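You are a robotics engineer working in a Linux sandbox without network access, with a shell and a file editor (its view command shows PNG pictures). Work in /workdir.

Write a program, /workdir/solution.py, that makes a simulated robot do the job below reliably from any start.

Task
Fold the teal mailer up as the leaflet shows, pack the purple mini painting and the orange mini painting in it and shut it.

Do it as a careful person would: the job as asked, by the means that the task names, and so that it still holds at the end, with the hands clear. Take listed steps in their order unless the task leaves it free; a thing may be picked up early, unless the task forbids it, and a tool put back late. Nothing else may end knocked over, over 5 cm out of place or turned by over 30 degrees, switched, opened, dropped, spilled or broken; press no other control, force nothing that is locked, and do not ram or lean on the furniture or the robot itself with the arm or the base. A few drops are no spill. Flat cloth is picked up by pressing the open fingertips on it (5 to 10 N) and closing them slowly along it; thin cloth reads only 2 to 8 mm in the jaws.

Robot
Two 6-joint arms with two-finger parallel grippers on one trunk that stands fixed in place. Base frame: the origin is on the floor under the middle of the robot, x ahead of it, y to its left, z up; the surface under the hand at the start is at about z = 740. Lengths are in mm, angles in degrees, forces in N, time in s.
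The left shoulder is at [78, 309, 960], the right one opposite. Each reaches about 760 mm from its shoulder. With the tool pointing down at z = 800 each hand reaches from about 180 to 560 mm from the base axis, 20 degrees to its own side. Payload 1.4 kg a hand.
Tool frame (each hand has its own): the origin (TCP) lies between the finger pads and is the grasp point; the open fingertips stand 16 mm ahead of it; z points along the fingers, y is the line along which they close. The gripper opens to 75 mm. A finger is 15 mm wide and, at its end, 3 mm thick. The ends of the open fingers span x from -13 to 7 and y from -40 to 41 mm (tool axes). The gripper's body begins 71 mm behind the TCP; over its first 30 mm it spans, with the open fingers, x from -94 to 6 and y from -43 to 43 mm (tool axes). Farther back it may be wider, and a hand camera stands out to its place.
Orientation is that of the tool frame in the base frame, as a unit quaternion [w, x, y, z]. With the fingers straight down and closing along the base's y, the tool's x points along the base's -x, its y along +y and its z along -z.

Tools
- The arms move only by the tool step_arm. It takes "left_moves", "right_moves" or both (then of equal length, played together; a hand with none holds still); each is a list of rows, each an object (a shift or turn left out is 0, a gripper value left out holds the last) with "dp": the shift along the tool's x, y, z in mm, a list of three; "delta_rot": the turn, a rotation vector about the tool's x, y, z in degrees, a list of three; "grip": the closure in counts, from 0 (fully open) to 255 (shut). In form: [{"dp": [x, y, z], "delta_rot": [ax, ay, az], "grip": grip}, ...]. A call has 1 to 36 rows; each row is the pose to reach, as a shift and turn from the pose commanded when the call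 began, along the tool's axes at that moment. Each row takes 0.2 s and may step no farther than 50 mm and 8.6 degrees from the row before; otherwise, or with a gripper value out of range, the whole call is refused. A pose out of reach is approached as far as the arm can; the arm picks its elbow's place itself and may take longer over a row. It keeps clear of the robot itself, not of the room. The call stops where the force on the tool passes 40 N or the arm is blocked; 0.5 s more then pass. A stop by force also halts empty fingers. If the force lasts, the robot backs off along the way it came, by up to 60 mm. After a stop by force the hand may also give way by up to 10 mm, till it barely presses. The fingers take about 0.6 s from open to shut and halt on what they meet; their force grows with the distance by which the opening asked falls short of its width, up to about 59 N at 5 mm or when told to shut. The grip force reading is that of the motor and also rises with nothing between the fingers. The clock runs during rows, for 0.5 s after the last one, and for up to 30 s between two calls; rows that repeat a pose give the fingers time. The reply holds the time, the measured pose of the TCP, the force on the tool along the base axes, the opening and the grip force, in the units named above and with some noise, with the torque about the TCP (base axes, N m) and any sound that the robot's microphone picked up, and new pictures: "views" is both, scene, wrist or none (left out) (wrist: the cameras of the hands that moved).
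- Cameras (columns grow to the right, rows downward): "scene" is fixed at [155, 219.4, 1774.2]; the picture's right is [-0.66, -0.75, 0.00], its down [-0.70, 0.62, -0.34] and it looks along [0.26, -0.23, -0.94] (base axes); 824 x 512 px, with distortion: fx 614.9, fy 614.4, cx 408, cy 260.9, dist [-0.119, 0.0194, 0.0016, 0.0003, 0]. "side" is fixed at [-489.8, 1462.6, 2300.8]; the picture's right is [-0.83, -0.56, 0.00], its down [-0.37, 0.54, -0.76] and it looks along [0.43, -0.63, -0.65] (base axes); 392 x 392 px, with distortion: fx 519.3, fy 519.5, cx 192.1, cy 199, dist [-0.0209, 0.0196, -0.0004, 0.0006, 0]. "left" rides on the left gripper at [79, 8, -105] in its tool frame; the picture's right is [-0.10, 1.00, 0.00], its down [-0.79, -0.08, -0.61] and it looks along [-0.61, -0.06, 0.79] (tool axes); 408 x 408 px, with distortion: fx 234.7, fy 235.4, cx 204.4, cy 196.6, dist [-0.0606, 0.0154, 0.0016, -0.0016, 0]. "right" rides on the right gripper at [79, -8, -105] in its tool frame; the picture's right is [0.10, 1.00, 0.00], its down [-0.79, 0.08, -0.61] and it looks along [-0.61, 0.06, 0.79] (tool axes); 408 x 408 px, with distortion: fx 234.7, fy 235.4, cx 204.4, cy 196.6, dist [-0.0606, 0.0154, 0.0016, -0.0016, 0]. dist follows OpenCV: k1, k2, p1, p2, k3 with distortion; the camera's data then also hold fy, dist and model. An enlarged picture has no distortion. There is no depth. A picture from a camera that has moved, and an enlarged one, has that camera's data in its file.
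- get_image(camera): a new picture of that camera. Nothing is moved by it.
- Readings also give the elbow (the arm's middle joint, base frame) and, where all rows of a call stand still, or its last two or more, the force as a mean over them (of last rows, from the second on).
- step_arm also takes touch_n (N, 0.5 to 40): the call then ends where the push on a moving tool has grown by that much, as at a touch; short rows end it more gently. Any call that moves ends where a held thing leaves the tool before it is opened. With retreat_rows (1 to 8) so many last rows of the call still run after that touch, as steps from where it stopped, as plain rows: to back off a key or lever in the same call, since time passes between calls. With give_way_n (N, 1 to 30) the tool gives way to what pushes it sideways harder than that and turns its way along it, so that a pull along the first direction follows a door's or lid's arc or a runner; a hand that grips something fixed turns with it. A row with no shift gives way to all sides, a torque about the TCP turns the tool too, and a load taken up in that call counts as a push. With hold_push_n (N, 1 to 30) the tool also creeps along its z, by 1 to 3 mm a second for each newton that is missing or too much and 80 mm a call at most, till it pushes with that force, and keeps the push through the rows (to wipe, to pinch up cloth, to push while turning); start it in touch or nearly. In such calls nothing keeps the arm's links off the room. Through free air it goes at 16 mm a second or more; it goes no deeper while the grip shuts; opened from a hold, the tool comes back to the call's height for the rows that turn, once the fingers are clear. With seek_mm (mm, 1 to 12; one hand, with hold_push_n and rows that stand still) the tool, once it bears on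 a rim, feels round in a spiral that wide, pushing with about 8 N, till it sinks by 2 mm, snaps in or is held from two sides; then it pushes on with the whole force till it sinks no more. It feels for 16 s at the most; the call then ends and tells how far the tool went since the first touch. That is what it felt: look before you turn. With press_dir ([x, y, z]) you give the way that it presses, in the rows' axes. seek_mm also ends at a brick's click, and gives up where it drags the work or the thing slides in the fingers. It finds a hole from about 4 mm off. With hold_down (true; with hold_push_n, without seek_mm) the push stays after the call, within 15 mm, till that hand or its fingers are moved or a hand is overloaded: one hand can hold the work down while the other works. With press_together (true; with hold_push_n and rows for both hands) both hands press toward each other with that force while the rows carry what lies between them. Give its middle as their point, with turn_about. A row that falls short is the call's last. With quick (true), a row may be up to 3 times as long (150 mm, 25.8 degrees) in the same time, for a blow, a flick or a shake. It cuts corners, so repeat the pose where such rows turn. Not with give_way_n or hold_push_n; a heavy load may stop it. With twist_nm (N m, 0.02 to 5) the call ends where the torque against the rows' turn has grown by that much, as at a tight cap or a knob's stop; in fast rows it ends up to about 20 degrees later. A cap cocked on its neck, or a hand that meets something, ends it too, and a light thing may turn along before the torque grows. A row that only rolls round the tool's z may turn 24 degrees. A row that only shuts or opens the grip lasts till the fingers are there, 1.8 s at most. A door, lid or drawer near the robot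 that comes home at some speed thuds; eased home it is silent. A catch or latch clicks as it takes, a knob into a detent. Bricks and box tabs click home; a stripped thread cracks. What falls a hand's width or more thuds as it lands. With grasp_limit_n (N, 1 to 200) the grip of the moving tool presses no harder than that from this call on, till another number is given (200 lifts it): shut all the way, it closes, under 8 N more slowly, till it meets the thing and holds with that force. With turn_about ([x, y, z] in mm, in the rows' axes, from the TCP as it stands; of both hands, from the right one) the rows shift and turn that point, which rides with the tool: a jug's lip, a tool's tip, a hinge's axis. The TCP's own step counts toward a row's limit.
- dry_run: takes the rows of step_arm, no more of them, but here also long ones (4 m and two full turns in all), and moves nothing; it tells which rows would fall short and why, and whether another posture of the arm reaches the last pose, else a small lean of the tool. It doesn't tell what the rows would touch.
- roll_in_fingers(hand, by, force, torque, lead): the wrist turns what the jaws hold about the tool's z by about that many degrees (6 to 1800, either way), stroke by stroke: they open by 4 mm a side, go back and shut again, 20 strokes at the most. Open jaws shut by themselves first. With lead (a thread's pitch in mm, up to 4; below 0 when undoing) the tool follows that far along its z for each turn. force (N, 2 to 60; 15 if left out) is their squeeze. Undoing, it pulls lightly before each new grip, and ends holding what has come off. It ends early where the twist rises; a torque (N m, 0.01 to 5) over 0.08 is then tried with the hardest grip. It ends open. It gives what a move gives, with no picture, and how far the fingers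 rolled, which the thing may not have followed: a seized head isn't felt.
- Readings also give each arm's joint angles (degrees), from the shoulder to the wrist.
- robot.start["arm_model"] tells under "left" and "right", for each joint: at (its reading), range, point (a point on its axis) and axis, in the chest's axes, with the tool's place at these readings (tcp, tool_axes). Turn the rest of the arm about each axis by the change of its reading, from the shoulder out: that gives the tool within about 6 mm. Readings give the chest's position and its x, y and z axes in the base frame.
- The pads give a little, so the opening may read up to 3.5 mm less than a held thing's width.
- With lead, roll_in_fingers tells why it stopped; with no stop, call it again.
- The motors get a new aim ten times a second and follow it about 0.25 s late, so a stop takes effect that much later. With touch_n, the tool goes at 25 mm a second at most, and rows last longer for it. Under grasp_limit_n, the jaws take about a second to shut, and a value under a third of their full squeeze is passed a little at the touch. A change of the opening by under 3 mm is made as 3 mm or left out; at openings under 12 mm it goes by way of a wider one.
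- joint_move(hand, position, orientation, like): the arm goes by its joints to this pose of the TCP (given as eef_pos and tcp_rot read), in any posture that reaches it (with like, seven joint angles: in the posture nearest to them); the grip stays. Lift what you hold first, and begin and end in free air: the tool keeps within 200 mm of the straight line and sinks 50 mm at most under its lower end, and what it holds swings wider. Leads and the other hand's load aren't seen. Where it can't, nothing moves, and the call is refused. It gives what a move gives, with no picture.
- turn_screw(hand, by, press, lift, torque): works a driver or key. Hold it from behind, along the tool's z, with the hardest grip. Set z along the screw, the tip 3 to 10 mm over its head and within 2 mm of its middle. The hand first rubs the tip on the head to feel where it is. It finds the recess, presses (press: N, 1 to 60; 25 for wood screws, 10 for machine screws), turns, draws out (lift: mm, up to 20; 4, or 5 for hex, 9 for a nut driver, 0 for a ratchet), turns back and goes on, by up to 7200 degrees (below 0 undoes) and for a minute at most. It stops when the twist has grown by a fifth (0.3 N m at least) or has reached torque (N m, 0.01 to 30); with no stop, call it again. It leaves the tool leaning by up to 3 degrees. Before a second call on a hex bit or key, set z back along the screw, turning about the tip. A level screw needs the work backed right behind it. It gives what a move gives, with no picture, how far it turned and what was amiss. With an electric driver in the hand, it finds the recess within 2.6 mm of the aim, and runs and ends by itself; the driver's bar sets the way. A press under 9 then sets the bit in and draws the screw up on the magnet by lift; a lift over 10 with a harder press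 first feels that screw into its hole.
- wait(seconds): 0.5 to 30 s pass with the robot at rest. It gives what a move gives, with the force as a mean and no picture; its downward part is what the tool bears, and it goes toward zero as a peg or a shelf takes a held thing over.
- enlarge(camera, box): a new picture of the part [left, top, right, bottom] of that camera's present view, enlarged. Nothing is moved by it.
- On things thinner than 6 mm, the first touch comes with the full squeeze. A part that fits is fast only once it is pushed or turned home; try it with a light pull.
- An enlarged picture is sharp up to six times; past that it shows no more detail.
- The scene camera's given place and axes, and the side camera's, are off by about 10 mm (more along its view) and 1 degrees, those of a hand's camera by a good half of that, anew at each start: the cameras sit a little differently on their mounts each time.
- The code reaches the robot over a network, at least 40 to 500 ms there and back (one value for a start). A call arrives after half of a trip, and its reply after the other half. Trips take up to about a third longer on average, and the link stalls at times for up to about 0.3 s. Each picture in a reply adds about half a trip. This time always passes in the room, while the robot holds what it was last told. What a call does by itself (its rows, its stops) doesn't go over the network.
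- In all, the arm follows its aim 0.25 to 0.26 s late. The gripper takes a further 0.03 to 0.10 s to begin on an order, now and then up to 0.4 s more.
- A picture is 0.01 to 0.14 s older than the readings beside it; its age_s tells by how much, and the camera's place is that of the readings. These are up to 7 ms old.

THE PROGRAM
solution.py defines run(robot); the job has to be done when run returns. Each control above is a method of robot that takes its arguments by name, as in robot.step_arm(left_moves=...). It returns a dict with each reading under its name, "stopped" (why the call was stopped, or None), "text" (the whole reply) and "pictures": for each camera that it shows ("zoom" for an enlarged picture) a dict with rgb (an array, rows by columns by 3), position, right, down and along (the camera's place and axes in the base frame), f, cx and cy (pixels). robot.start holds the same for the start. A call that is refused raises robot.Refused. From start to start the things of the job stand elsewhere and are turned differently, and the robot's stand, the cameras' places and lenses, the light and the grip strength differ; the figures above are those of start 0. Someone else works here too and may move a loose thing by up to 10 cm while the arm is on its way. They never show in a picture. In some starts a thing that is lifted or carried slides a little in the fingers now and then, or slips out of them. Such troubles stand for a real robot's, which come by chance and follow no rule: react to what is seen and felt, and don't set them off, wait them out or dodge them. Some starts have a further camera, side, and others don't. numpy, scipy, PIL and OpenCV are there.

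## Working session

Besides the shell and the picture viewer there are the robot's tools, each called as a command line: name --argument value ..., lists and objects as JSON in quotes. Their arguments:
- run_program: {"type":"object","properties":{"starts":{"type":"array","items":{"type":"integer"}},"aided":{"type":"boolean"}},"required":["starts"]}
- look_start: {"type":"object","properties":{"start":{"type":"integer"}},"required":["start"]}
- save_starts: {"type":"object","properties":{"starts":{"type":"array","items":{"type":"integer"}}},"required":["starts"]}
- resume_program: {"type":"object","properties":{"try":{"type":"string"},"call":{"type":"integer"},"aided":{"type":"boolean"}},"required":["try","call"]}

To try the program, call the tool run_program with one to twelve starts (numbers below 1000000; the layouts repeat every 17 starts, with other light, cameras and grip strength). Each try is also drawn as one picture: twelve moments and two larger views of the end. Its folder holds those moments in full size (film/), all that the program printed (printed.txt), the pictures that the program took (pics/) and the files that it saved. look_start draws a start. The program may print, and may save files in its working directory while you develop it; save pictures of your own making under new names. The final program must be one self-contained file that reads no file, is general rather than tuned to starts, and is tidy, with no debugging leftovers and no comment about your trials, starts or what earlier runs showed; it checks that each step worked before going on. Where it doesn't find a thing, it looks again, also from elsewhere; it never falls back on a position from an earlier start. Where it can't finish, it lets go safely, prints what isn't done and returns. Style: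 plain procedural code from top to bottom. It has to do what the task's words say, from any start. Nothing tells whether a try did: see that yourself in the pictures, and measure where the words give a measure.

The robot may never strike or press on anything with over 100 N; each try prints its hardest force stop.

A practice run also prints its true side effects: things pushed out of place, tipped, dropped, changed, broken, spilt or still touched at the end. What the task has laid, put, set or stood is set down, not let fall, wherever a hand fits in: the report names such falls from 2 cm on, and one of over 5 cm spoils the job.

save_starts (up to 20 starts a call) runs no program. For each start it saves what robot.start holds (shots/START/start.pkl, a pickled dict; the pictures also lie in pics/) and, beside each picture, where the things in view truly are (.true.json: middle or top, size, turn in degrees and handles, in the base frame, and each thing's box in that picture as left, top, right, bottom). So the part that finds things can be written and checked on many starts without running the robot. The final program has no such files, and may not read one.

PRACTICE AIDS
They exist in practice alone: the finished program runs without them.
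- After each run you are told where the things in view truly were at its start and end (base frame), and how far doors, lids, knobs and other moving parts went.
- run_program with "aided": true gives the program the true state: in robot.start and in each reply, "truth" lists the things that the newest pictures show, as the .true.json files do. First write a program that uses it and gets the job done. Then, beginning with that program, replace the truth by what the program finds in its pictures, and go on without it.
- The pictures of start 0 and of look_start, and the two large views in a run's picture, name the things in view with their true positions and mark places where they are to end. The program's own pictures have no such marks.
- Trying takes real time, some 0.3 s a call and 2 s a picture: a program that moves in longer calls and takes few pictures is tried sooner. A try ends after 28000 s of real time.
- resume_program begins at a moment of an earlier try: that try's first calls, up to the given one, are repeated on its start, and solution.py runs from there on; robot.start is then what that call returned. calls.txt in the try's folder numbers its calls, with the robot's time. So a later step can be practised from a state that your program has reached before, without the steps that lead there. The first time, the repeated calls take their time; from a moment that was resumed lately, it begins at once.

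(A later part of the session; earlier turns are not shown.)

```bash
cd /workdir/dev; cat src/40_vision.py src/50_handle.py src/90_main.py
```

```text
# ---------------------------------------------------------------- seeing

def camera_of(picture):
    u, _, v = np.linalg.svd(np.column_stack([picture["right"], picture["down"], picture["along"]]))
    return dict(position=vec(*picture["position"]), axes=u @ v, rgb=picture["rgb"].astype(np.float32),
                focal=vec(picture["f"], picture.get("fy", picture["f"])), centre=vec(picture["cx"], picture["cy"]),
                dist=picture.get("dist", [0] * 5))


def shifted(camera, change):
    """The camera turned about and shifted along its own axes."""
    return dict(camera, axes=camera["axes"] @ rot(change[:3]), position=camera["position"] + camera["axes"] @ change[3:])


def mounted(camera, hand, zero, mount):
    """A hand's camera where it truly is, given the joints' zero offsets and the mount's error."""
    tcp, axes = arm_pose(hand, camera["joints"] + zero)[:2]
    position, turn = camera["in_tool"]
    return shifted(dict(camera, position=tcp + axes @ position, axes=axes @ turn), mount)


def photo(name):
    """A new picture with the best known place of its camera."""
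    camera = camera_of(S["robot"].get_image(camera=name)["pictures"][name])
    if name == "scene":
        return shifted(camera, S["scene error"])
    tcp, axes = read_pose(name)
    camera.update(joints=read_joints(name), in_tool=(axes.T @ (camera["position"] - tcp), axes.T @ camera["axes"]))
    return mounted(camera, name, S[name]["zero"], S[name]["mount"])


def project(camera, points):
    """Pixels of points; those behind or far beside the camera land well outside the picture."""
    local = (points - camera["position"]) @ camera["axes"]
    depth = np.maximum(local[..., 2], 5)
    x, y = local[..., 0] / depth, local[..., 1] / depth
    k1, k2, p1, p2 = camera["dist"][:4]
    r2 = np.minimum(x * x + y * y, 2)
    scale, xy = 1 + k1 * r2 + k2 * r2 * r2, np.clip(x * y, -1, 1)
    bent = np.stack([x * scale + 2 * p1 * xy + p2 * (r2 + 2 * np.minimum(x * x, 2)),
                     y * scale + 2 * p2 * xy + p1 * (r2 + 2 * np.minimum(y * y, 2))], -1)
    return camera["centre"] + camera["focal"] * bent


def sample(image, pixels):
    pixels = pixels.astype(np.float32)
    return cv2.remap(image, pixels[..., 0], pixels[..., 1], cv2.INTER_LINEAR)


def tealness(rgb):
    return (rgb[..., 1] - rgb[..., 0]) / (rgb[..., 1] + rgb[..., 0] + 20)


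def table_grid(centre, reach, cell, height=0):
    """Points of a level plane as a picture whose rows go along x and whose columns go along y."""
    steps = np.arange(-reach, reach + 1, cell)
    x, y = np.meshgrid(centre[0] + steps, centre[1] + steps, indexing="ij")
    return np.stack([x, y, np.full(x.shape, TABLE + height)], -1)


def silhouette(camera, frames):
    mask = np.zeros(camera["rgb"].shape[:2], np.uint8)
    for name, (axes, shift) in frames.items():
        corners = vec(*PANELS[name][3])
        steps = np.linspace(corners, np.roll(corners, -1, 0), 4, endpoint=False, axis=1).reshape(-1, 2)
        for z in (0, 2 * HALF):
            pixels = project(camera, np.c_[steps, np.full(len(steps), z)] @ axes.T + shift)
            cv2.fillPoly(mask, [np.round(pixels * 8).astype(np.int32)], 255, shift=3)
    return mask


def search_mailer(camera, place, folds, reach, turns):
    """The place within reach of a guess, and among the given turns, where the mailer's shape fits best."""
    cell, size = 5, 300
    rgb = sample(camera["rgb"], project(camera, table_grid(place, size + reach, cell, 3)))
    seen = np.where(tealness(rgb) > .12, 1, np.where(rgb[..., 0] > 80, -1, 0)).astype(np.float32)
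    above = dict(camera, rgb=np.zeros((400, 400)), axes=DOWN, focal=vec(1, 1) * .5 * (camera["position"][2] - TABLE),
                 centre=vec(200, 200) + .5 * (place[:2] - camera["position"][:2]) * (1, -1), dist=[0] * 5)
    pixels = project(above, table_grid(place, size, cell, 3))
    best = -np.inf, place
    for turn in turns:
        shape = sample(silhouette(above, panel_frames(place + (0, 0, turn), folds)), pixels) / np.float32(255)
        score = cv2.matchTemplate(seen, 1.5 * shape - .5 * cv2.dilate(shape, np.ones((9, 9))), cv2.TM_CCORR)
        i, j = np.unravel_index(score.argmax(), score.shape)
        best = max(best, (score[i, j] / shape.sum(), place + (i * cell - reach, j * cell - reach, turn)),
                   key=lambda pair: pair[0])
    return best


def match_outline(camera, place, folds, reach):
    """Find the mailer's rim against its background within reach pixels of where the model has it."""
    frames = panel_frames(place, folds)
    mask = silhouette(camera, frames)
    offsets = np.arange(-reach - 6, reach + 6.1, .5)
    matches, expected = {}, 0
    for name, (axes, shift) in frames.items():
        points, normals = EDGES[name]

        def pixels_of(flat):
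            return project(camera, flat @ axes.T + shift)

        middle = pixels_of(points)
        across = (pixels_of(points + np.cross(UP, normals)) - middle)[:, ::-1] * (1, -1)
        across /= np.linalg.norm(across, axis=1)[:, None] + 1e-9
        across *= np.sign(((pixels_of(points + normals) - middle) * across).sum(1))[:, None]
        points = points + np.sign(((pixels_of(points + UP) - middle) * across).sum(1))[:, None] * HALF * UP
        pixels = pixels_of(points)
        rim = (sample(mask, (pixels + 2 * across)[None])[0] < 60) & (sample(mask, (pixels - 2 * across)[None])[0] > 200)
        if not rim.any():
            continue
        points, pixels, across = points[rim], pixels[rim], across[rim]
        rgb = sample(camera["rgb"], pixels[:, None] + across[:, None] * offsets[None, :, None])
        teal, red = tealness(rgb), rgb[..., 0]
        plausible = (np.maximum(teal[:, :-24], teal[:, 6:-18]) > .12) & (teal[:, 18:-6] < .02) & (red[:, 18:-6] > 70)
        rise = red[:, 14:-10] - red[:, 10:-14]
        peak = np.clip(np.where(plausible, rise, 0).argmax(1), 1, rise.shape[1] - 2)
        row = np.arange(len(peak))
        before, top, after = (rise[row, peak + k] for k in (-1, 0, 1))
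        found = offsets[12 + peak] + np.clip(.25 * (before - after) / np.minimum(before - 2 * top + after, -1e-3), -.3, .3)
        good = plausible[row, peak] & (top > 15)
        expected += len(points)
        if good.any():
            matches[name] = points[good], (pixels + across * found[:, None])[good], across[good]
    return matches, expected


def misfit(camera, place, folds, matches):
    """Distance in pixels of each matched rim point from the model."""
    frames = panel_frames(place, folds)
    points = np.vstack([m[0] @ frames[name][0].T + frames[name][1] for name, m in matches.items()])
    found, across = (np.vstack([m[k] for m in matches.values()]) for k in (1, 2))
    return ((project(camera, points) - found) * across).sum(1)


def fit_outline(model, values, weights, reaches=(24, 14, 8, 4, 3)):
    """Adjust values till model(values) = (camera, place, folds) fits the picture.

    Returns the values, the matches, and the number and share of rim points that agree.
    """
    prior = vec(*values)
    for reach in reaches:
        matches, expected = match_outline(*model(values), reach)
        if sum(len(m[0]) for m in matches.values()) < 15:
            return prior, {}, 0, 0
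        values = least_squares(lambda v: np.r_[misfit(*model(v), matches), (v - prior) * weights], values,
                               loss="cauchy", f_scale=reach / 5, x_scale=1.0, max_nfev=12).x
    agree = (abs(misfit(*model(values), matches)) < 1).sum()
    return values, matches, agree, agree / expected


def fit_camera(camera, place):
    """Where a camera stands, judged by the flat blank at a given place."""
    rough = search_mailer(camera, place, {}, 60, range(-12, 13, 4))[1]
    turn = rot([0, 0, place[2] - rough[2]])
    camera = dict(camera, axes=turn @ camera["axes"],
                  position=turn @ (camera["position"] - vec(*rough[:2], 0)) + vec(*place[:2], 0))
    change, matches, agree, share = fit_outline(lambda v: (shifted(camera, v), place, {}), np.zeros(6), .02)
    return shifted(camera, change), matches, agree, share


def calibration_views(hand, count):
    """Safe poses, as unlike as can be, from which the hand's camera sees the blank."""
    random = np.random.default_rng(0)
    views = []
    for _ in range(2500):
        point = vec(random.uniform(300, 480), SIDE[hand] * random.uniform(-60, 260), TABLE + random.uniform(70, 150))
        side = random.uniform(0, 360)
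        axes = rot(vec(cos(side), sin(side), 0) * random.uniform(0, 50)) @ rot(UP * random.uniform(-90, 90)) @ DOWN
        lens, sight, wrist = point + axes @ vec(77, 0, -121), axes @ vec(-.61, 0, .79), point + axes @ vec(-46, 0, -182)
        if sight[2] > -.55 or lens[2] < TABLE + 140 or min(lens[0], wrist[0] - 40) < 220 or wrist[1] < -300:
            continue
        q, spare = arm_joints(hand, point - axes @ TIP, axes)
        off = np.linalg.norm(lens + sight * (TABLE - lens[2]) / sight[2] - at(0, 40, 0))
        if spare > 12:
            views.append((off, q, way(point, axes, OPEN)))
    views = sorted(views, key=lambda view: view[0])
    views = views[:max(3 * count, sum(view[0] < 110 for view in views))]
    chosen = views[:1]
    while len(chosen) < count:
        chosen.append(max(views, key=lambda view: min(np.linalg.norm((view[1] - c[1]) * (2, 1, 1, 1, 1.5, .7)) for c in chosen)))
    return [view[2] for view in sorted(chosen, key=lambda view: view[1][5])]


def calibrate():
    """Find the joints' zero offsets and the cameras' mounts from pictures of the flat blank.

    Returns the pictures, or none if they don't agree, as when the blank was moved meanwhile.
    """
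    shots = []
    for hand in SIDE:
        for view in calibration_views(hand, 9):
            travel({hand: view})
            camera = photo(hand)
            _, matches, agree, share = fit_camera(camera, S["place"])
            if agree > 100 and share > .45:
                shots.append((hand, camera, matches))
        park(hand)
    if min(sum(shot[0] == hand for shot in shots) for hand in SIDE) < 5:
        return []

    def errors(v):
        own = {"left": v[:12], "right": v[12:24]}
        return np.concatenate([misfit(mounted(camera, hand, own[hand][:6], own[hand][6:]), S["place"] + v[24:], {}, matches)
                               for hand, camera, matches in shots])

    weights = np.r_[np.tile([10, 10, 10, 2, 2, 2, 10, 10, 10, 1, 1, 1], 2), 0, 0, 0]
    v = least_squares(lambda v: np.r_[errors(v), v * weights], np.zeros(27), loss="soft_l1", f_scale=3, max_nfev=20).x
    if np.percentile(abs(errors(v)), 90) > 1.5:
        return []
    S["left"].update(zero=v[:6], mount=v[6:12])
    S["right"].update(zero=v[12:18], mount=v[18:24])
    S["place"] = S["place"] + v[24:]
    for hand in SIDE:
        S[hand]["pose"] = true_pose(hand)
    return [mounted(camera, hand, S[hand]["zero"], S[hand]["mount"]) for hand, camera, _ in shots]


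def overviews():
    """Pictures from all three cameras, with the hands parked."""
    park("left", "right")
    return [photo(name) for name in ("left", "right", "scene")]


def find_blank():
    """Find the flat blank anywhere on the table."""
    for _ in range(3):
        found = [(*search_mailer(camera, vec(380, 100, 0), {}, 300, range(-180, 180, 6)), camera) for camera in overviews()]
        score, S["place"], _ = max(found, key=lambda entry: entry[0])
        if score > .5:
            return
        travel({hand: way((330, 160 * SIDE[hand], 960), DOWN, OPEN) for hand in SIDE})
    raise Trouble("the flat mailer was not found")


def measure_table(cameras):
    """The table's near edge, its right edge, and how far ahead it is free."""
    cell = 5
    grid = table_grid((450, -50), 600, cell)
    xs, ys = grid[:, 0, 0], grid[0, :, 1]
    blank = np.zeros(grid.shape[:2], np.uint8)
    for name, (axes, shift) in panel_frames(S["place"], {}).items():
        corners = np.pad(vec(*PANELS[name][3]), ((0, 0), (0, 1))) @ axes.T + shift
        cv2.fillPoly(blank, [np.int32((corners[:, 1::-1] - (ys[0], xs[0])) / cell)], 1)
    beside = cv2.dilate(blank, np.ones((13, 13))) > cv2.dilate(blank, np.ones((7, 7)))
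    free = blank > 0
    for camera in cameras:
        rgb = sample(camera["rgb"], project(camera, grid))
        tint = np.log((rgb[..., ::2] + 5) / (rgb[..., 1:2] + 5))
        lit = (rgb[..., 0] > 80) & (tint[..., 1] < -.1) & (tint[..., 0] > -.05)
        if (lit & beside).sum() > 50:
            free |= lit & (np.linalg.norm(tint - np.median(tint[lit & beside], 0), axis=-1) < .09)
    free = cv2.morphologyEx(free.astype(np.uint8), cv2.MORPH_CLOSE, np.ones((5, 5)))
    free = cv2.morphologyEx(free, cv2.MORPH_OPEN, np.ones((5, 5))) > 0
    middle = free[:, (ys > -130) & (ys < 190)]
    near = xs[np.argmax(middle.mean(1) > .3)]
    far = xs[np.argmax(((middle.mean(1) < .75) & (xs > 560)) | (xs > 850))]
    right = ys[np.argmax(free[(xs > near + 60) & (xs < 560)].mean(0) > .25)]
    S["table"] = dict(near=near, far=far, right=right)


def fit_mailer(camera, loose):
    """Fit the mailer's place and the loose folds to a picture; True if that explains it."""
    def model(v):
        return camera, v[:3], dict(S["folds"], **dict(zip(loose, v[3:])))

    start = np.r_[S["place"], [S["folds"].get(name, 0) for name in loose]]
    values, _, agree, share = fit_outline(model, start, np.r_[.1, .1, .2, np.full(len(loose), .05)])
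    if agree < 40 or share < .3:
        return False
    _, S["place"], S["folds"] = model(values)
    return True


def locate(hand, loose=()):
    """Bring the mailer's place up to date from a hand's camera, looking from elsewhere if need be."""
    camera = photo(hand)
    if fit_mailer(camera, loose):
        return
    last = S["place"]
    for camera in [camera, photo("scene")]:
        S["place"] = search_mailer(camera, last, S["folds"], 120, range(-40, 41, 5))[1]
        if fit_mailer(camera, loose):
            return
    S["place"] = last
    raise Trouble("the mailer was not found")


# ---------------------------------------------------------------- the paintings

PAINTING = vec(102, 51, 18)
CORNERS = vec(*[(x, y, z) for x in (-.5, .5) for y in (-.5, .5) for z in (0, 1)]) * PAINTING


def paint_mask(rgb, colour):
    red, green, blue = np.moveaxis(cv2.GaussianBlur(rgb, (0, 0), .7) + 8, -1, 0)
    if colour == "purple":
        return (blue > 1.13 * green) & (red > .98 * green) & (blue - green > 9)
    return (red > 1.36 * green) & (red > 1.7 * blue) & (red > 70)


def see_painting(camera, colour, height=0):
    """Place (x, y, turn) of a painting that lies at a height, and its misfit in mm; None if not in view."""
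    mask = paint_mask(camera["rgb"], colour).astype(np.uint8)
    grid = table_grid((400, -60), 480, 3, height + PAINTING[2] / 2)
    pixels = project(camera, grid)
    flat = cv2.morphologyEx(sample(mask, pixels), cv2.MORPH_CLOSE, np.ones((7, 7)))
    flat[grid[..., 0] < S["table"]["near"] - 60] = 0
    count, labels, stats, _ = cv2.connectedComponentsWithStats(flat)
    if count < 2 or stats[1:, 4].max() < 200:
        return None
    blob = labels == 1 + stats[1:, 4].argmax()
    (x, y), (first, second), turn = cv2.minAreaRect(grid[blob][:, :2].astype(np.float32))
    region = np.zeros_like(mask)
    cv2.fillConvexPoly(region, cv2.convexHull(np.int32(pixels[cv2.dilate(blob.astype(np.uint8), np.ones((5, 5))) > 0])), 1)
    ways = np.array([(cos(a), sin(a)) for a in range(0, 360, 10)]).T
    extent = (np.argwhere(mask & region)[:, ::-1] @ ways).max(0)
    scale = np.linalg.norm(camera["position"] - (x, y, TABLE)) / camera["focal"][0]

    def errors(v):
        corners = CORNERS @ rot([0, 0, v[2]]).T + (v[0], v[1], TABLE + height)
        return ((project(camera, corners) @ ways).max(0) - extent) * scale

    fit = least_squares(errors, [x, y, turn if first > second else turn + 90], loss="soft_l1", f_scale=1.5)
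    return fit.x, np.sqrt(np.mean(errors(fit.x) ** 2))




def find_painting(colour):
    """Look for a painting from more and more places till it is seen whole."""
    stands = [None, (340, -200, 0), (420, -120, 0), (300, -280, -20), (330, -60, 20), (440, -260, 0)]
    partly = []
    for stand in stands:
        if stand:
            travel({"right": way((*stand[:2], 930), rot(stand[2] * UP) @ rot([0, -4, 0]) @ DOWN, OPEN)})
        for name in ("right", "scene"):
            seen = see_painting(photo(name), colour)
            if seen and seen[1] < 5:
                return seen[0]
            partly += [seen] if seen else []
    if not partly:
        raise Trouble("the %s painting was not found" % colour)
    return min(partly, key=lambda seen: seen[1])[0]


def painting_grasp(place, level=False):
    """The least slanted waypoint that takes a painting across its width, or None."""
    slants = [(0, 0)] if level else sorted(((a, b) for a in range(-15, 16, 5) for b in range(-35, 36, 5)),
                                           key=lambda slant: 3 * abs(slant[0]) + abs(slant[1]))
    for slant in slants:
        options = [way((place[0], place[1], TABLE + 5), rot(UP * (place[2] + flip)) @ DOWN @ rot([*slant, 0]), 68)
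                   for flip in (0, 180)]
        best = max(options, key=lambda w: margin("right", w))
        if min(margin("right", raised(best, z)) for z in (0, 70)) > 3:
            return best
    return None


def take_painting(colour, level=False):
    """Grip a painting where it lies. Returns its place and the grasp."""
    for _ in range(4):
        place = find_painting(colour)
        grasp = painting_grasp(place, level) or painting_grasp(place)
        if grasp is None:
            raise Trouble("the %s painting is out of reach" % colour)
        travel({"right": raised(grasp, 70)})
        seen = see_painting(photo("right"), colour)
        if not seen or seen[1] > 4 or np.linalg.norm(seen[0][:2] - place[:2]) > 25:
            park("right")
            continue
        place = seen[0]
        grasp = painting_grasp(place, level) or painting_grasp(place) or grasp
        travel({"right": raised(grasp, 40)})
        move({"right": [raised(grasp, 24)]})
        settle("right")
        move({"right": [grasp]}, step=8)
        move({"right": [dict(grasp, width=SHUT)]}, dwell=4, grasp_limit_n=GRIP)
        if holds_painting():
            return place, grasp
        move({"right": [dict(grasp, width=OPEN), raised(grasp, 70)]}, grasp_limit_n=200)
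        park("right")
    raise Trouble("the %s painting could not be gripped" % colour)


def holds_painting():
    return abs(opening("right") - PAINTING[1] + 1) < 5


def set_aside(colour):
    """Lay a painting by the table's right edge, clear of the folding and where it can be gripped upright."""
    aside = max(-335, S["table"]["right"] + 80)
    for _ in range(4):
        place = find_painting(colour)
        inmost = (CORNERS @ rot([0, 0, place[2]]).T)[:, 1].max() + place[1]
        if inmost < aside + 40 and painting_grasp(place, level=True):
            S[colour] = place
            return
        other = find_painting("orange" if colour == "purple" else "purple")
        place, grasp = take_painting(colour)
        spots = [vec(x, aside) for x in range(int(max(280, S["table"]["near"] + 70)), 521, 10)]
        spot = max(spots, key=lambda s: min(np.linalg.norm(s - other[:2]), 135) - .01 * abs(s[0] - 520 * (colour == "orange")))
        goals = [dict(grasp, point=vec(*spot, TABLE + 5), axes=rot(UP * (flip - place[2])) @ grasp["axes"], width=SHUT)
                 for flip in (0, 180)]
        goal = max(goals, key=lambda w: margin("right", w))
        move({"right": [here("right", 24 * UP)]})
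        move({"right": swing_path("right", here("right"), raised(goal, 24))}, step=20, turn=5)
        if holds_painting():
            move({"right": [dict(goal, push=-1.5 * UP)]}, step=6)
        move({"right": [here("right", width=70)]}, dwell=2, grasp_limit_n=200)
        move({"right": [here("right", 70 * UP)]})
        park("right")
    raise Trouble("the %s painting could not be set aside" % colour)


# ---------------------------------------------------------------- sliding the blank

# Pairs of inside corners of the blank's outline that two fingertips can steer it by.
FRONT_CORNERS = [((-144, -64), (144, -64))]
CORNER_PAIRS = [((-97, 122), (97, 122)), ((-144, -64), (144, 64)), ((-144, 64), (144, -64)),
                ((-97, 122), (144, -64)), ((97, 122), (-144, -64))]


def on_blank(place, x, y):
    return vec(place[0], place[1], TABLE) + rot([0, 0, place[2]]) @ vec(x, y, 0)


def slide_path(start, goal, count=12):
    """Places from start to goal that keep the blank short of the table's far limit."""
    outline = np.vstack([panel[3] for panel in PANELS.values()])
    first, last = on_blank(start, 0, 55), on_blank(goal, 0, 55)
    path = []
    for part in np.linspace(0, 1, count + 1):
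        turn = start[2] + wrap(goal[2] - start[2]) * part
        x, y, _ = first + (last - first) * part - rot([0, 0, turn]) @ vec(0, 55, 0)
        farthest = x + (outline @ vec(cos(turn), -sin(turn))).max()
        path.append(vec(x - max(0, farthest - S["table"]["far"] + 10) * (0 < part < 1), y, turn))
    return path


def fingertip_track(hand, corner, path):
    """Waypoints of a shut hand that stays in a corner of the blank for as much of a path as it can."""
    best = []
    for lean, sideways in ((15, False), (25, False), (35, False), (45, False), (20, True)):
        track = []
        for place in path:
            point = on_blank(place, *corner)
            toward = vec(.34, .94 * SIDE[hand], 0) if sideways else (vec(60, 420 * SIDE[hand], 0) - point) * (1, 1, 0)
            w = way(point, tool_axes(leaning(toward, lean), np.cross(UP, toward if sideways else -toward)), SHUT)
            if min(margin(hand, w), margin(hand, raised(w, 40))) < 4 or point[0] < S["table"]["near"] + 12:
                break
            track.append(w)
        best = max(best, track, key=len)
    return best


def slide_blank(goal, pairs):
    """Steer the blank to a place with a fingertip of each hand in a corner of its outline."""
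    for _ in range(6):
        if (abs(wrap(S["place"] - goal)) < (9, 18, 3)).all() and np.linalg.norm(S["place"][:2] - goal[:2]) < 30:
            return
        path = slide_path(S["place"], goal)
        options = []
        for pair in pairs:
            for corners in (pair, pair[::-1]):
                tracks = {hand: fingertip_track(hand, corner, path) for hand, corner in zip(SIDE, corners)}
                apart = [(a["point"] - b["point"])[1] > 40 for a, b in zip(*tracks.values())]
                options.append(((apart + [False]).index(False), tracks))
        count, tracks = max(options, key=lambda option: option[0])
        if count < 2:
            raise Trouble("no corners of the blank can be reached")
        before = S["place"]
        travel({hand: raised(tracks[hand][0], 50) for hand in SIDE})
        locate("right")
        if np.linalg.norm(S["place"] - before) > 4:
            continue
        move({hand: [raised(tracks[hand][0], 10)] for hand in SIDE})
        settle(*SIDE)
        move({hand: [dict(tracks[hand][0], push=-3 * UP)] for hand in SIDE}, step=4)
        for track in tracks.values():
            for a, b in zip(track, track[1:]):
                b["push"] = 3 * (unit(b["point"] - a["point"]) - UP)
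        move({hand: track[1:count] for hand, track in tracks.items()}, step=10)
        catch_up({hand: track[count - 1]["point"] + track[count - 1]["push"] * (1, 1, 0) for hand, track in tracks.items()}, (1, 1, 0))
        move({hand: [eased(hand), raised(eased(hand), 60)] for hand in SIDE}, step=12)
        S["place"] = path[count - 1]
        locate("right")
    raise Trouble("the blank could not be slid into place")


# ---------------------------------------------------------------- the job

def begin(robot):
    S.update({"robot": robot, "reply": robot.start, "clicks": 0, "folds": {}, "scene error": np.zeros(6)})
    for hand in SIDE:
        S[hand] = dict(zero=np.zeros(6), mount=np.zeros(6), tip=TIP)
        take_over(hand)


def survey():
    """Find the blank, calibrate the arms and cameras on it, and measure the table."""
    for _ in range(3):
        find_blank()
        cameras = calibrate()
        if cameras:
            break
    else:
        raise Trouble("the arms could not be calibrated")
    left, right, scene = overviews()
    fitted, _, agree, _ = fit_camera(scene, S["place"])
    if agree > 60:
        S["scene error"] = np.r_[rotvec(scene["axes"].T @ fitted["axes"]), (fitted["position"] - scene["position"]) @ scene["axes"]]
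    measure_table(cameras + [left, right, shifted(scene, S["scene error"])])


def work_place():
    """Where the blank is folded: front wall to the robot, all of it on the table and clear of the far things."""
    table = S["table"]
    x = max(min(350, table["far"] - 295), table["near"] + 132)
    return vec(x, max(-335, table["right"] + 80) + 355, -90)
```

```bash
cd /workdir/dev; cat hook.py mk.py x2.py fk.py fake.py dp.py sub.py mont.py; ls ../runs | tail -5; ls ../runs/056_start11
```

```text
# ======== DEV HOOK
import pickle as _pk, os as _os, threading as _th, time as _time
np.set_printoptions(precision=1, suppress=True, linewidth=200)
TRUTH = {}
def _note(r):
    for t in (r.get('truth') or []): TRUTH[t['name'].replace('teal mailer ', '')] = dict(t, seen=r.get('clock'))
class Spy:
    def __init__(s, r): s.r = r; s.start = r.start; s.Refused = r.Refused; s.n = 0; _note(r.start)
    def __getattr__(s, k):
        def f(**a):
            r = getattr(s.r, k)(**a); s.n += 1; _note(r)
            for l in r['text'].split('\n'):
                if k in ('step_arm','wait') and not l.startswith(('left_', 'right_', 'chest', 'clock', 'truth')) and 'joints allow' not in l and 'stops so far' not in l and l.strip(): print('  >>', l[:160])
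            return r
        return f
def loc(p): return rot([0, 0, -S['place'][2]]) @ (p - at(0, 0, 0))
def truth(tag=''):
    ab = lambda n: ''.join(w[0] for w in n.split()).upper() + ('p' if n.endswith('top') else '')
    m = TRUTH.get('teal mailer')
    if m: print(f"  T{S['reply']['clock']:.0f} {tag} box", m['centre'], m['yaw'], m.get('tilt'), ' '.join(f"{ab(n)}={t['now']:.0f}" for n, t in sorted(TRUTH.items()) if abs(t.get('now', 0)) > .6))
def peek(tag='', w=100, p=None):
    c = shifted(S['cam0'], S['scene error']); u, v = project(c, at(0, 20, 40) if p is None else p); H, W = S['cam0']['rgb'].shape[:2]; wx = w * W / H
    S['robot'].enlarge(camera='scene', box=[int(max(0, u - wx)), int(max(0, v - w)), int(min(W, u + wx)), int(min(H, v + w))]); truth(tag)
def rep(*hs):
    print(f"   t{S['reply']['clock']:.0f}", *[f"{h[0]} {loc(true_tip(h))} e{loc(true_tip(h)) - loc(here(h)['point'])} o{opening(h):.1f}/{S['reply'][h+'_grip_force']:.1f}" for h in hs])
_CK = {}
def ck(name):
    _CK[name] = (S['robot'].n + S.get('n0', 0), _pk.dumps({k: ({a: b for a, b in v.items() if a not in ('pictures', 'arm_model', 'truth')} if k == 'reply' else v) for k, v in S.items() if k != 'robot'}))
    _pk.dump(_CK, open('ck.pkl', 'wb')); print('== ck', name, _CK[name][0], 't%.0f' % S['reply']['clock'])
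def _bark(): print('WATCHDOG', flush=True); _os._exit(1)
_t = _th.Timer(WD_SECONDS, _bark); _t.daemon = True; _t.start()
def dev_start(robot):
    robot = Spy(robot)
    if RESUME:
        n, blob = RESUME; S.update(_pk.loads(blob)); S['robot'] = robot; S['n0'] = n
    else:
        begin(robot); c = camera_of(robot.start['pictures']['scene']); c['rgb'] = np.zeros(c['rgb'].shape[:2] + (0,)); S['cam0'] = c
    return robot
def DBG(tag, *hs):
    if hs: rep(*hs)
    peek(tag)
def tipzoom(h, tip, w=34, tag=''):
    s = SIDE[h]; d = vec(*tip) - vec(79, 8 * s, -105)
    rt = vec(-.1 * s, 1, 0); dn = vec(-.79, -.08 * s, -.61); al = vec(-.61, -.06 * s, .79)
    u = 204 + 235 * d @ rt / (d @ al); v = 197 + 235 * d @ dn / (d @ al)
    S['robot'].enlarge(camera=h, box=[int(max(0,u - w)), int(max(0,v - w)), int(min(408,u + w)), int(min(408,v + w))]); rep(h)
    if tag: truth(tag)
def dry(h, p, R):
    p0, R0 = S[h]['command']
    return S['robot'].dry_run(**{h + '_moves': [dict(dp=(R0.T @ (p - p0)).tolist(), delta_rot=rotvec(R0.T @ R).tolist())]})['text']
_ZN=[0]
def ZOOM(h, w=100, tip=None):
    s = SIDE[h]; d = vec(2,0,16) - vec(79, 8 * s, -105)
    rt = vec(-.1 * s, 1, 0); dn = vec(-.79, -.08 * s, -.61); al = vec(-.61, -.06 * s, .79)
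    u = 204 + 235 * d @ rt / (d @ al); v = 197 + 235 * d @ dn / (d @ al)
    r = S['robot'].enlarge(camera=h, box=[int(max(0,u - w)), int(max(0,v - w)), int(min(408,u + w)), int(min(408,v + w))])
    pic = r['pictures']['zoom']; c = camera_of(pic); tcp, axes = read_pose(h)
    c.update(joints=read_joints(h), in_tool=(axes.T @ (c["position"] - tcp), axes.T @ c["axes"])); c = mounted(c, h, S[h]['zero'], S[h]['mount'])
    im = np.ascontiguousarray(pic['rgb'][..., ::-1]); L = lambda P, col: cv2.polylines(im, [np.int32(np.clip(project(c, P), -2000, 2000) * 8)], True, col, 1, cv2.LINE_AA, 3)
    for n, (R, t) in panel_frames(S['place'], S['folds']).items():
        k = vec(*PANELS[n][3]); L(np.c_[k, np.full(len(k), 3)] @ R.T + t, (0, 0, 255))
    p, R = true_pose(h); o = opening(h) / 2
    for g in (-1, 1): L(vec((7, g * o, 16), (7, g * (o + 3), 16), (-3, g * (o + 3), 16), (-3, g * o, 16)) @ R.T + p, (0, 255, 255))
    _ZN[0] += 1; cv2.imwrite('z%02d.png' % _ZN[0], im); rep(h)
def DBG2(angle, force, h):
    e = loc(true_tip(h)) - loc(here(h)['point']); print(f"[{angle:.0f}:F{force:.1f} e{e[0]:.0f},{e[1]:.0f},{e[2]:.0f}]", end='')
"""mk.py exp.py [run:checkpoint]"""
import sys,glob,pickle,os
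os.chdir('/workdir/dev')
src=''.join(open(f).read() for f in sorted(glob.glob('src/*.py')))
if len(sys.argv)>1:
    res='None'
    if len(sys.argv)>2:
        n,name=sys.argv[2].split(':');d=glob.glob('/workdir/runs/%s*'%n.zfill(3))[0];c=pickle.load(open(d+'/ck.pkl','rb'))[name];res=repr(c);print('resume',os.path.basename(d),'call',c[0])
    src+='\nRESUME='+res+'\n'+open('hook.py').read().replace('WD_SECONDS',os.environ.get('WD','2400'))+open(sys.argv[1]).read()
compile(src,'solution.py','exec');open('../solution.py','w').write(src)
def run(robot):
    dev_start(robot)
    roll_side('right'); park('left'); go_home('right'); photo('right'); ck('side1')
from fake import *
import time
clr.rep=clr.truth=clr.peek=lambda *a:None
def full(): return {'front':82,'back':66,**{f'{h} {e} ear':88 for h in ('right',) for e in ('front','back')}}
def f():
    S['folds']=full()
    for h in SIDE: S[h]['pose']=read_pose(h)
    go_home('left');hold_side('right',(0,-20))
    for end in ('back','front'): fold_ear('left',end)
    let_up('right');go_home('right');right_walls();park('left');go_home('right')
    for h in SIDE: roll_side(h);park(OTHER[h]);go_home(h)
t=time.time();trial(f,((360,0,-90),(376,40,-90)));print(time.time()-t)
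"""run step code without physics: reports IK limits"""
from clr import *
import clr,sys
class Fake:
    def step_arm(s,**k):
        r=dict(S['reply'],text='',stopped=None)
        for h in SIDE:
            if h+'_moves' in k:
                p,R=S[h]['command'];q=Rotation.from_matrix(R).as_quat();r[h+'_eef_pos']=p;r[h+'_tcp_rot']=[q[3],*q[:3]]
                pr=np.zeros(3);rr=np.eye(3)
                for row in k[h+'_moves']:
                    if 'grip' in row: r[h+'_opening']=max(75*(1-row['grip']/255),s.stop)
                    d=np.linalg.norm(vec(*row['dp'])-pr);a=np.linalg.norm(rotvec(rr.T@rot(row['delta_rot'])));pr=vec(*row['dp']);rr=rot(row['delta_rot'])
                    if d>50 or a>8.6: print('  ROW too long',h,round(d),round(a,1),s.where())
        return r
    def where(s):
        f=sys._getframe();o=[]
        while f: o.append('%s:%d'%(f.f_code.co_name,f.f_lineno));f=f.f_back
        return [x for x in o if not x.startswith(('where','step_arm','send','move','<','ma'))][:2]
    def wait(s,seconds): return S['reply']
    stop=58
    start={h+k:v for h in SIDE for k,v in(('_eef_pos',[300,280*SIDE[h],950]),('_tcp_rot',[0,0,1,0]),('_opening',75))}
clr.locate=lambda *a,**k:None;clr.settle=lambda *a:None;clr.DBG=lambda *a:None;clr.ZOOM=clr.DBG2=lambda *a:None;clr.true_tip=lambda h:clr.here(h)["point"]
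_ma=clr.motor_aim;LOW={}
def ma(h,tcp,axes,push,tip):
    q=_ma(h,tcp,axes,push,tip);m=min(arm_joints(h,tcp,axes)[1],arm_joints(h,*arm_pose(h,q)[:2])[1]+2)
    k=(h,*S['robot'].where())
    if m<3 and m<LOW.get(k,(9,))[0]: LOW[k]=(round(m),q.round())
    return q
clr.motor_aim=ma
def trial(f,places=((300,20,-90),(350,20,-90),(430,30,-90))):
    for p in places:
        begin(Fake());S['place']=vec(*p);S['table']=dict(near=p[0]-135,far=p[0]+300,right=-450);LOW.clear()
        try: f()
        except Trouble as e: print(p,'TROUBLE',e,__import__('traceback').format_exc().split('\n')[-5:-3])
        print(p,LOW)
from opt import *
from clr import _F,_B,_C,_caps
_Fs=_F[_F[:,2]<3][::4];_Bs=_B[::2];_Cs=_C[::2]
def fgap(h,w,sc,tipfree=14):
    R=w['axes'];p=w['point']-R@w['tip'];wd=w['width'] or 0;J=arm_pose(h,arm_joints(h,p,R)[0])[3]
    f=_Fs[_Fs[:,2]<16-tipfree]+(0,wd/2,0);best=(99,'')
    for part,P,k in (('fin',np.vstack([f,f*(1,-1,1)])@R.T+p,2),('body',_Bs@R.T+p,1),('cam',_Cs@R.T+p,1),('arm',np.vstack([np.linspace(J[4],J[3],5),np.linspace(J[3],J[2],10)]),1)):
        L=tolocal(P);r=42*(part=='arm');best=min(best,((L[:,2].min()-3-r)*k,part+'/table'))
        for t,N in sc:
            d,i=t.query(L,distance_upper_bound=30+r);j=d.argmin()
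            if d[j]<30+r: best=min(best,((d[j]-1.5-r)*k,part+'/'+ab(N[i[j]])))
        if best[0]<0: break
    return float(round(best[0],1)),best[1]
def dp(keys,make,scenes,grid,steps,xs=(385,410),ys=(20,),hands=('right','left'),cap=16,tipfree=14,pen=None,extra=None):
    """make(hand,key,*params)->way; scenes(key)->list"""
    G=np.array(list(itertools.product(*grid)),float);sc=[];info=[]
    for k in keys:
        s=scenes(k);row=[];inf=[]
        for g in G:
            m=99;w=make('right',k,*g)
            if pen is not None and min((w['axes']@unit(v))@unit(w['push']) for v in ((0,.15,1),(0,-.15,1),(1,0,1)))<pen: row.append(-25);inf.append('side');continue
            for x in xs:
              for y in ys:
                for h in hands:
                    S['place']=vec(x,y,-90);m=min(m,margin(h,make(h,k,*g)))
                    if m<1: break
                if m<1: break
              if m<1: break
            if m<1: row.append(-20+max(m,-50)*.1);inf.append((round(m),));continue
            gp=fgap('right',make('right',k,*g),s,tipfree);row.append(min(gp[0],2.5*m,cap)+.02*min(m,15)-(extra(k,*g) if extra else 0));inf.append((round(m),round(gp[0]),gp[1]))
        sc.append(np.array(row));info.append(inf)
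    D=np.abs(G[:,None]-G[None])/np.array(steps,float);cost=np.where(D.max(2)<=1.001,(D**2).sum(2)*.3,1e6)
    f=lambda s:np.exp(np.clip((8-s)/3,-20,12))
    V=f(sc[0]);bk=[]
    for s in sc[1:]:
        T=V[:,None]+cost;bk.append(T.argmin(0));V=T.min(0)+f(s)
    i=V.argmin();path=[i]
    for b in bk[::-1]: i=b[i];path.append(i)
    for k,i,inf in zip(keys,path[::-1],info): print(k,G[i],inf[i])
def sub(f,a,b,n=1):
    f='/workdir/dev/src/'+{'h':'10_head','a':'20_arm','m':'30_model','v':'40_vision','p':'50_handle','f':'60_fold','l':'70_lid','j':'90_main'}.get(f,f)+'.py'
    s=open(f).read();assert a in s,a;open(f,'w').write(s.replace(a,b) if n==0 else s.replace(a,b,n))
def between(f,a,b,new):
    f='/workdir/dev/src/'+{'h':'10_head','a':'20_arm','m':'30_model','v':'40_vision','p':'50_handle','f':'60_fold','l':'70_lid','j':'90_main'}.get(f,f)+'.py'
    s=open(f).read();i=s.index(a);j=s.index(b,i+1) if b else len(s);open(f,'w').write(s[:i]+new+s[j:])
import sys,cv2,numpy as np
out=sys.argv[1];cols=int(sys.argv[2]);w=int(sys.argv[3]);fs=sys.argv[4:]
ims=[]
for f in fs:
    im=cv2.imread(f);s=w/im.shape[1];im=cv2.resize(im,None,fx=s,fy=s,interpolation=cv2.INTER_AREA if s<1 else cv2.INTER_CUBIC)[:,:w]
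    cv2.putText(im,f.split('/')[-1][:-4],(4,16),0,.5,(0,0,255),1);ims.append(im)
h=max(i.shape[0] for i in ims)
ims=[np.pad(i,((0,h-i.shape[0]),(0,w-i.shape[1]),(0,0))) for i in ims]
while len(ims)%cols: ims.append(ims[0]*0)
cv2.imwrite(out,np.vstack([np.hstack(ims[i:i+cols]) for i in range(0,len(ims),cols)]))
052_start11
053_start11
054_start11
055_start11
056_start11
calls.txt
ck.pkl
film
film.png
pics
printed.txt
solution.py
z01.png
z02.png
z03.png
z04.png
z05.png
z06.png
z07.png
z08.png
```

```bash
cd /workdir/dev; R=../runs/056_start11; ls $R $R/pics $R/film; cat $R/printed.txt; python3 mont.py /tmp/m.png 3 520 $R/z0*.png
```

```text
../runs/056_start11:
calls.txt
ck.pkl
film
film.png
pics
printed.txt
solution.py
z01.png
z02.png
z03.png
z04.png
z05.png
z06.png
z07.png
z08.png

../runs/056_start11/film:
00_743s.png
01_743s.png
02_787s.png
03_787s.png
04_787s.png
05_787s.png
06_829s.png
07_829s.png
08_829s.png
09_829s.png
10_856s.png
11_856s.png

../runs/056_start11/pics:
502_right.json
502_right.png
511_zoom.json
511_zoom.png
515_zoom.json
515_zoom.png
520_zoom.json
520_zoom.png
525_zoom.json
525_zoom.png
530_zoom.json
530_zoom.png
536_zoom.json
536_zoom.png
541_zoom.json
541_zoom.png
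543_zoom.json
543_zoom.png
548_zoom.json
548_zoom.png
551_right.json
551_right.png
   t804 r [237.2   1.1   7.1] e[-0.8  1.1  1.1] o0.0/39.4
  T804 tipped box [359.0, 16.0, 752.0] -91.0 6 BW=78 FW=89 LBE=90 LFE=90 LOW=5 LWTp=1 L=1 RBE=84 RFE=92 RIW=1 RLW=-2 RWTp=1 TF=-1
   t810 r [192.9  -2.2  31. ] e[-0.3 -2.2  1.6] o0.0/39.3
  T810 in box [359.0, 15.0, 742.0] -91.0 0 BW=78 FW=90 LBE=90 LFE=90 LOW=1 LWTp=1 L=1 RBE=84 RFE=92 RIW=7 RLW=-2 ROW=15 RWTp=8 TF=-1
[46:F0.6 e-2,-2,2][57:F0.2 e-3,-1,2][69:F0.2 e-0,-1,-1][80:F0.7 e2,-1,-1]   t816 r [154.6  -0.7  84.3] e[ 2.  -0.7 -1.3] o13.8/0.1
  T816 80.42105263157895 box [359.0, 15.0, 742.0] -91.0 0 BW=78 FW=90 LBE=90 LFE=90 LOW=1 LWTp=1 L=1 RBE=84 RFE=92 RIW=7 RLW=-2 ROW=48 RWTp=8 TF=-1
[92:F0.7 e-2,-0,2][103:F0.7 e-0,-1,0][115:F1.1 e0,-1,1][126:F1.7 e1,-1,1]   t822 r [ 86.4  -1.1 104.9] e[ 1.1 -1.1  0.8] o57.8/0.0
  T822 126.3157894736842 box [359.0, 15.0, 742.0] -91.0 0 BW=77 FW=90 LBE=90 LFE=90 LOW=1 LWTp=1 L=1 RBE=89 RFE=92 RIW=6 RLW=-2 ROW=88 RWTp=6 TF=-1
[138:F1.9 e2,-0,1][149:F2.0 e2,-1,-3][161:F2.2 e1,0,0][172:F2.7 e1,0,2]   t828 r [44.9  0.3 82.3] e[0.6 0.3 1.9] o54.8/0.0
  T828 172.21052631578948 box [359.0, 15.0, 741.0] -91.0 0 BW=78 FW=90 LBE=90 LFE=90 LOW=1 LWTp=1 L=1 RBE=96 RFE=92 RIW=13 RLW=-2 ROW=90 RWTp=61 TF=-1
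[184:F2.1 e2,1,4][195:F2.3 e1,2,1][207:F2.3 e1,3,1][218:F2.4 e1,3,2]   t832 r [47.8  3.3 48.8] e[1.2 3.3 1.8] o40.0/0.1
  T832 218.10526315789474 box [359.0, 15.0, 741.0] -91.0 0 BW=78 FW=90 LBE=90 LFE=90 LOW=1 LWTp=1 L=1 RBE=96 RFE=92 RIW=63 RLW=-2 ROW=90 RWTp=64 TF=-1
[230:F1.2 e0,3,4][241:F1.3 e1,3,4]  >> the right forearm leant on something, up to 6 N
[253:F1.3 e1,3,6]  >> the right forearm leant on something, up to 11 N
[264:F1.1 e-0,3,9]   t838 r [71.   2.7 34.5] e[-0.2  2.7  8.9] o17.3/9.7
  T838 264.0 box [359.0, 15.0, 741.0] -91.0 0 BW=79 FW=91 LBE=90 LFE=90 LOW=1 LWTp=1 L=1 RBE=89 RFE=91 RIW=111 RLW=-2 ROW=90 RWTp=56 TF=-1
  >> the right forearm leant on something, up to 9 N
   t840 r [76.7  2.6 33.6] e[0.7 2.6 9.4] o10.0/18.9
  T840 shut box [359.0, 15.0, 741.0] -91.0 0 BW=80 FW=91 LBE=90 LFE=90 LOW=1 LWTp=1 L=1 RBE=90 RFE=90 RIW=122 RLW=-2 ROW=90 RWTp=56 TF=-1
  >> the right forearm leant on something, up to 8 N
  >> the right forearm leant on something, up to 9 N
  T848 rest box [359.0, 17.0, 741.0] -92.0 0 BW=80 FW=81 LBE=90 LFE=90 LWTp=1 RBE=85 RFE=90 RIW=70 RLW=-2 ROW=56 RWTp=37 TF=-1
== ck side1 482 t855
```

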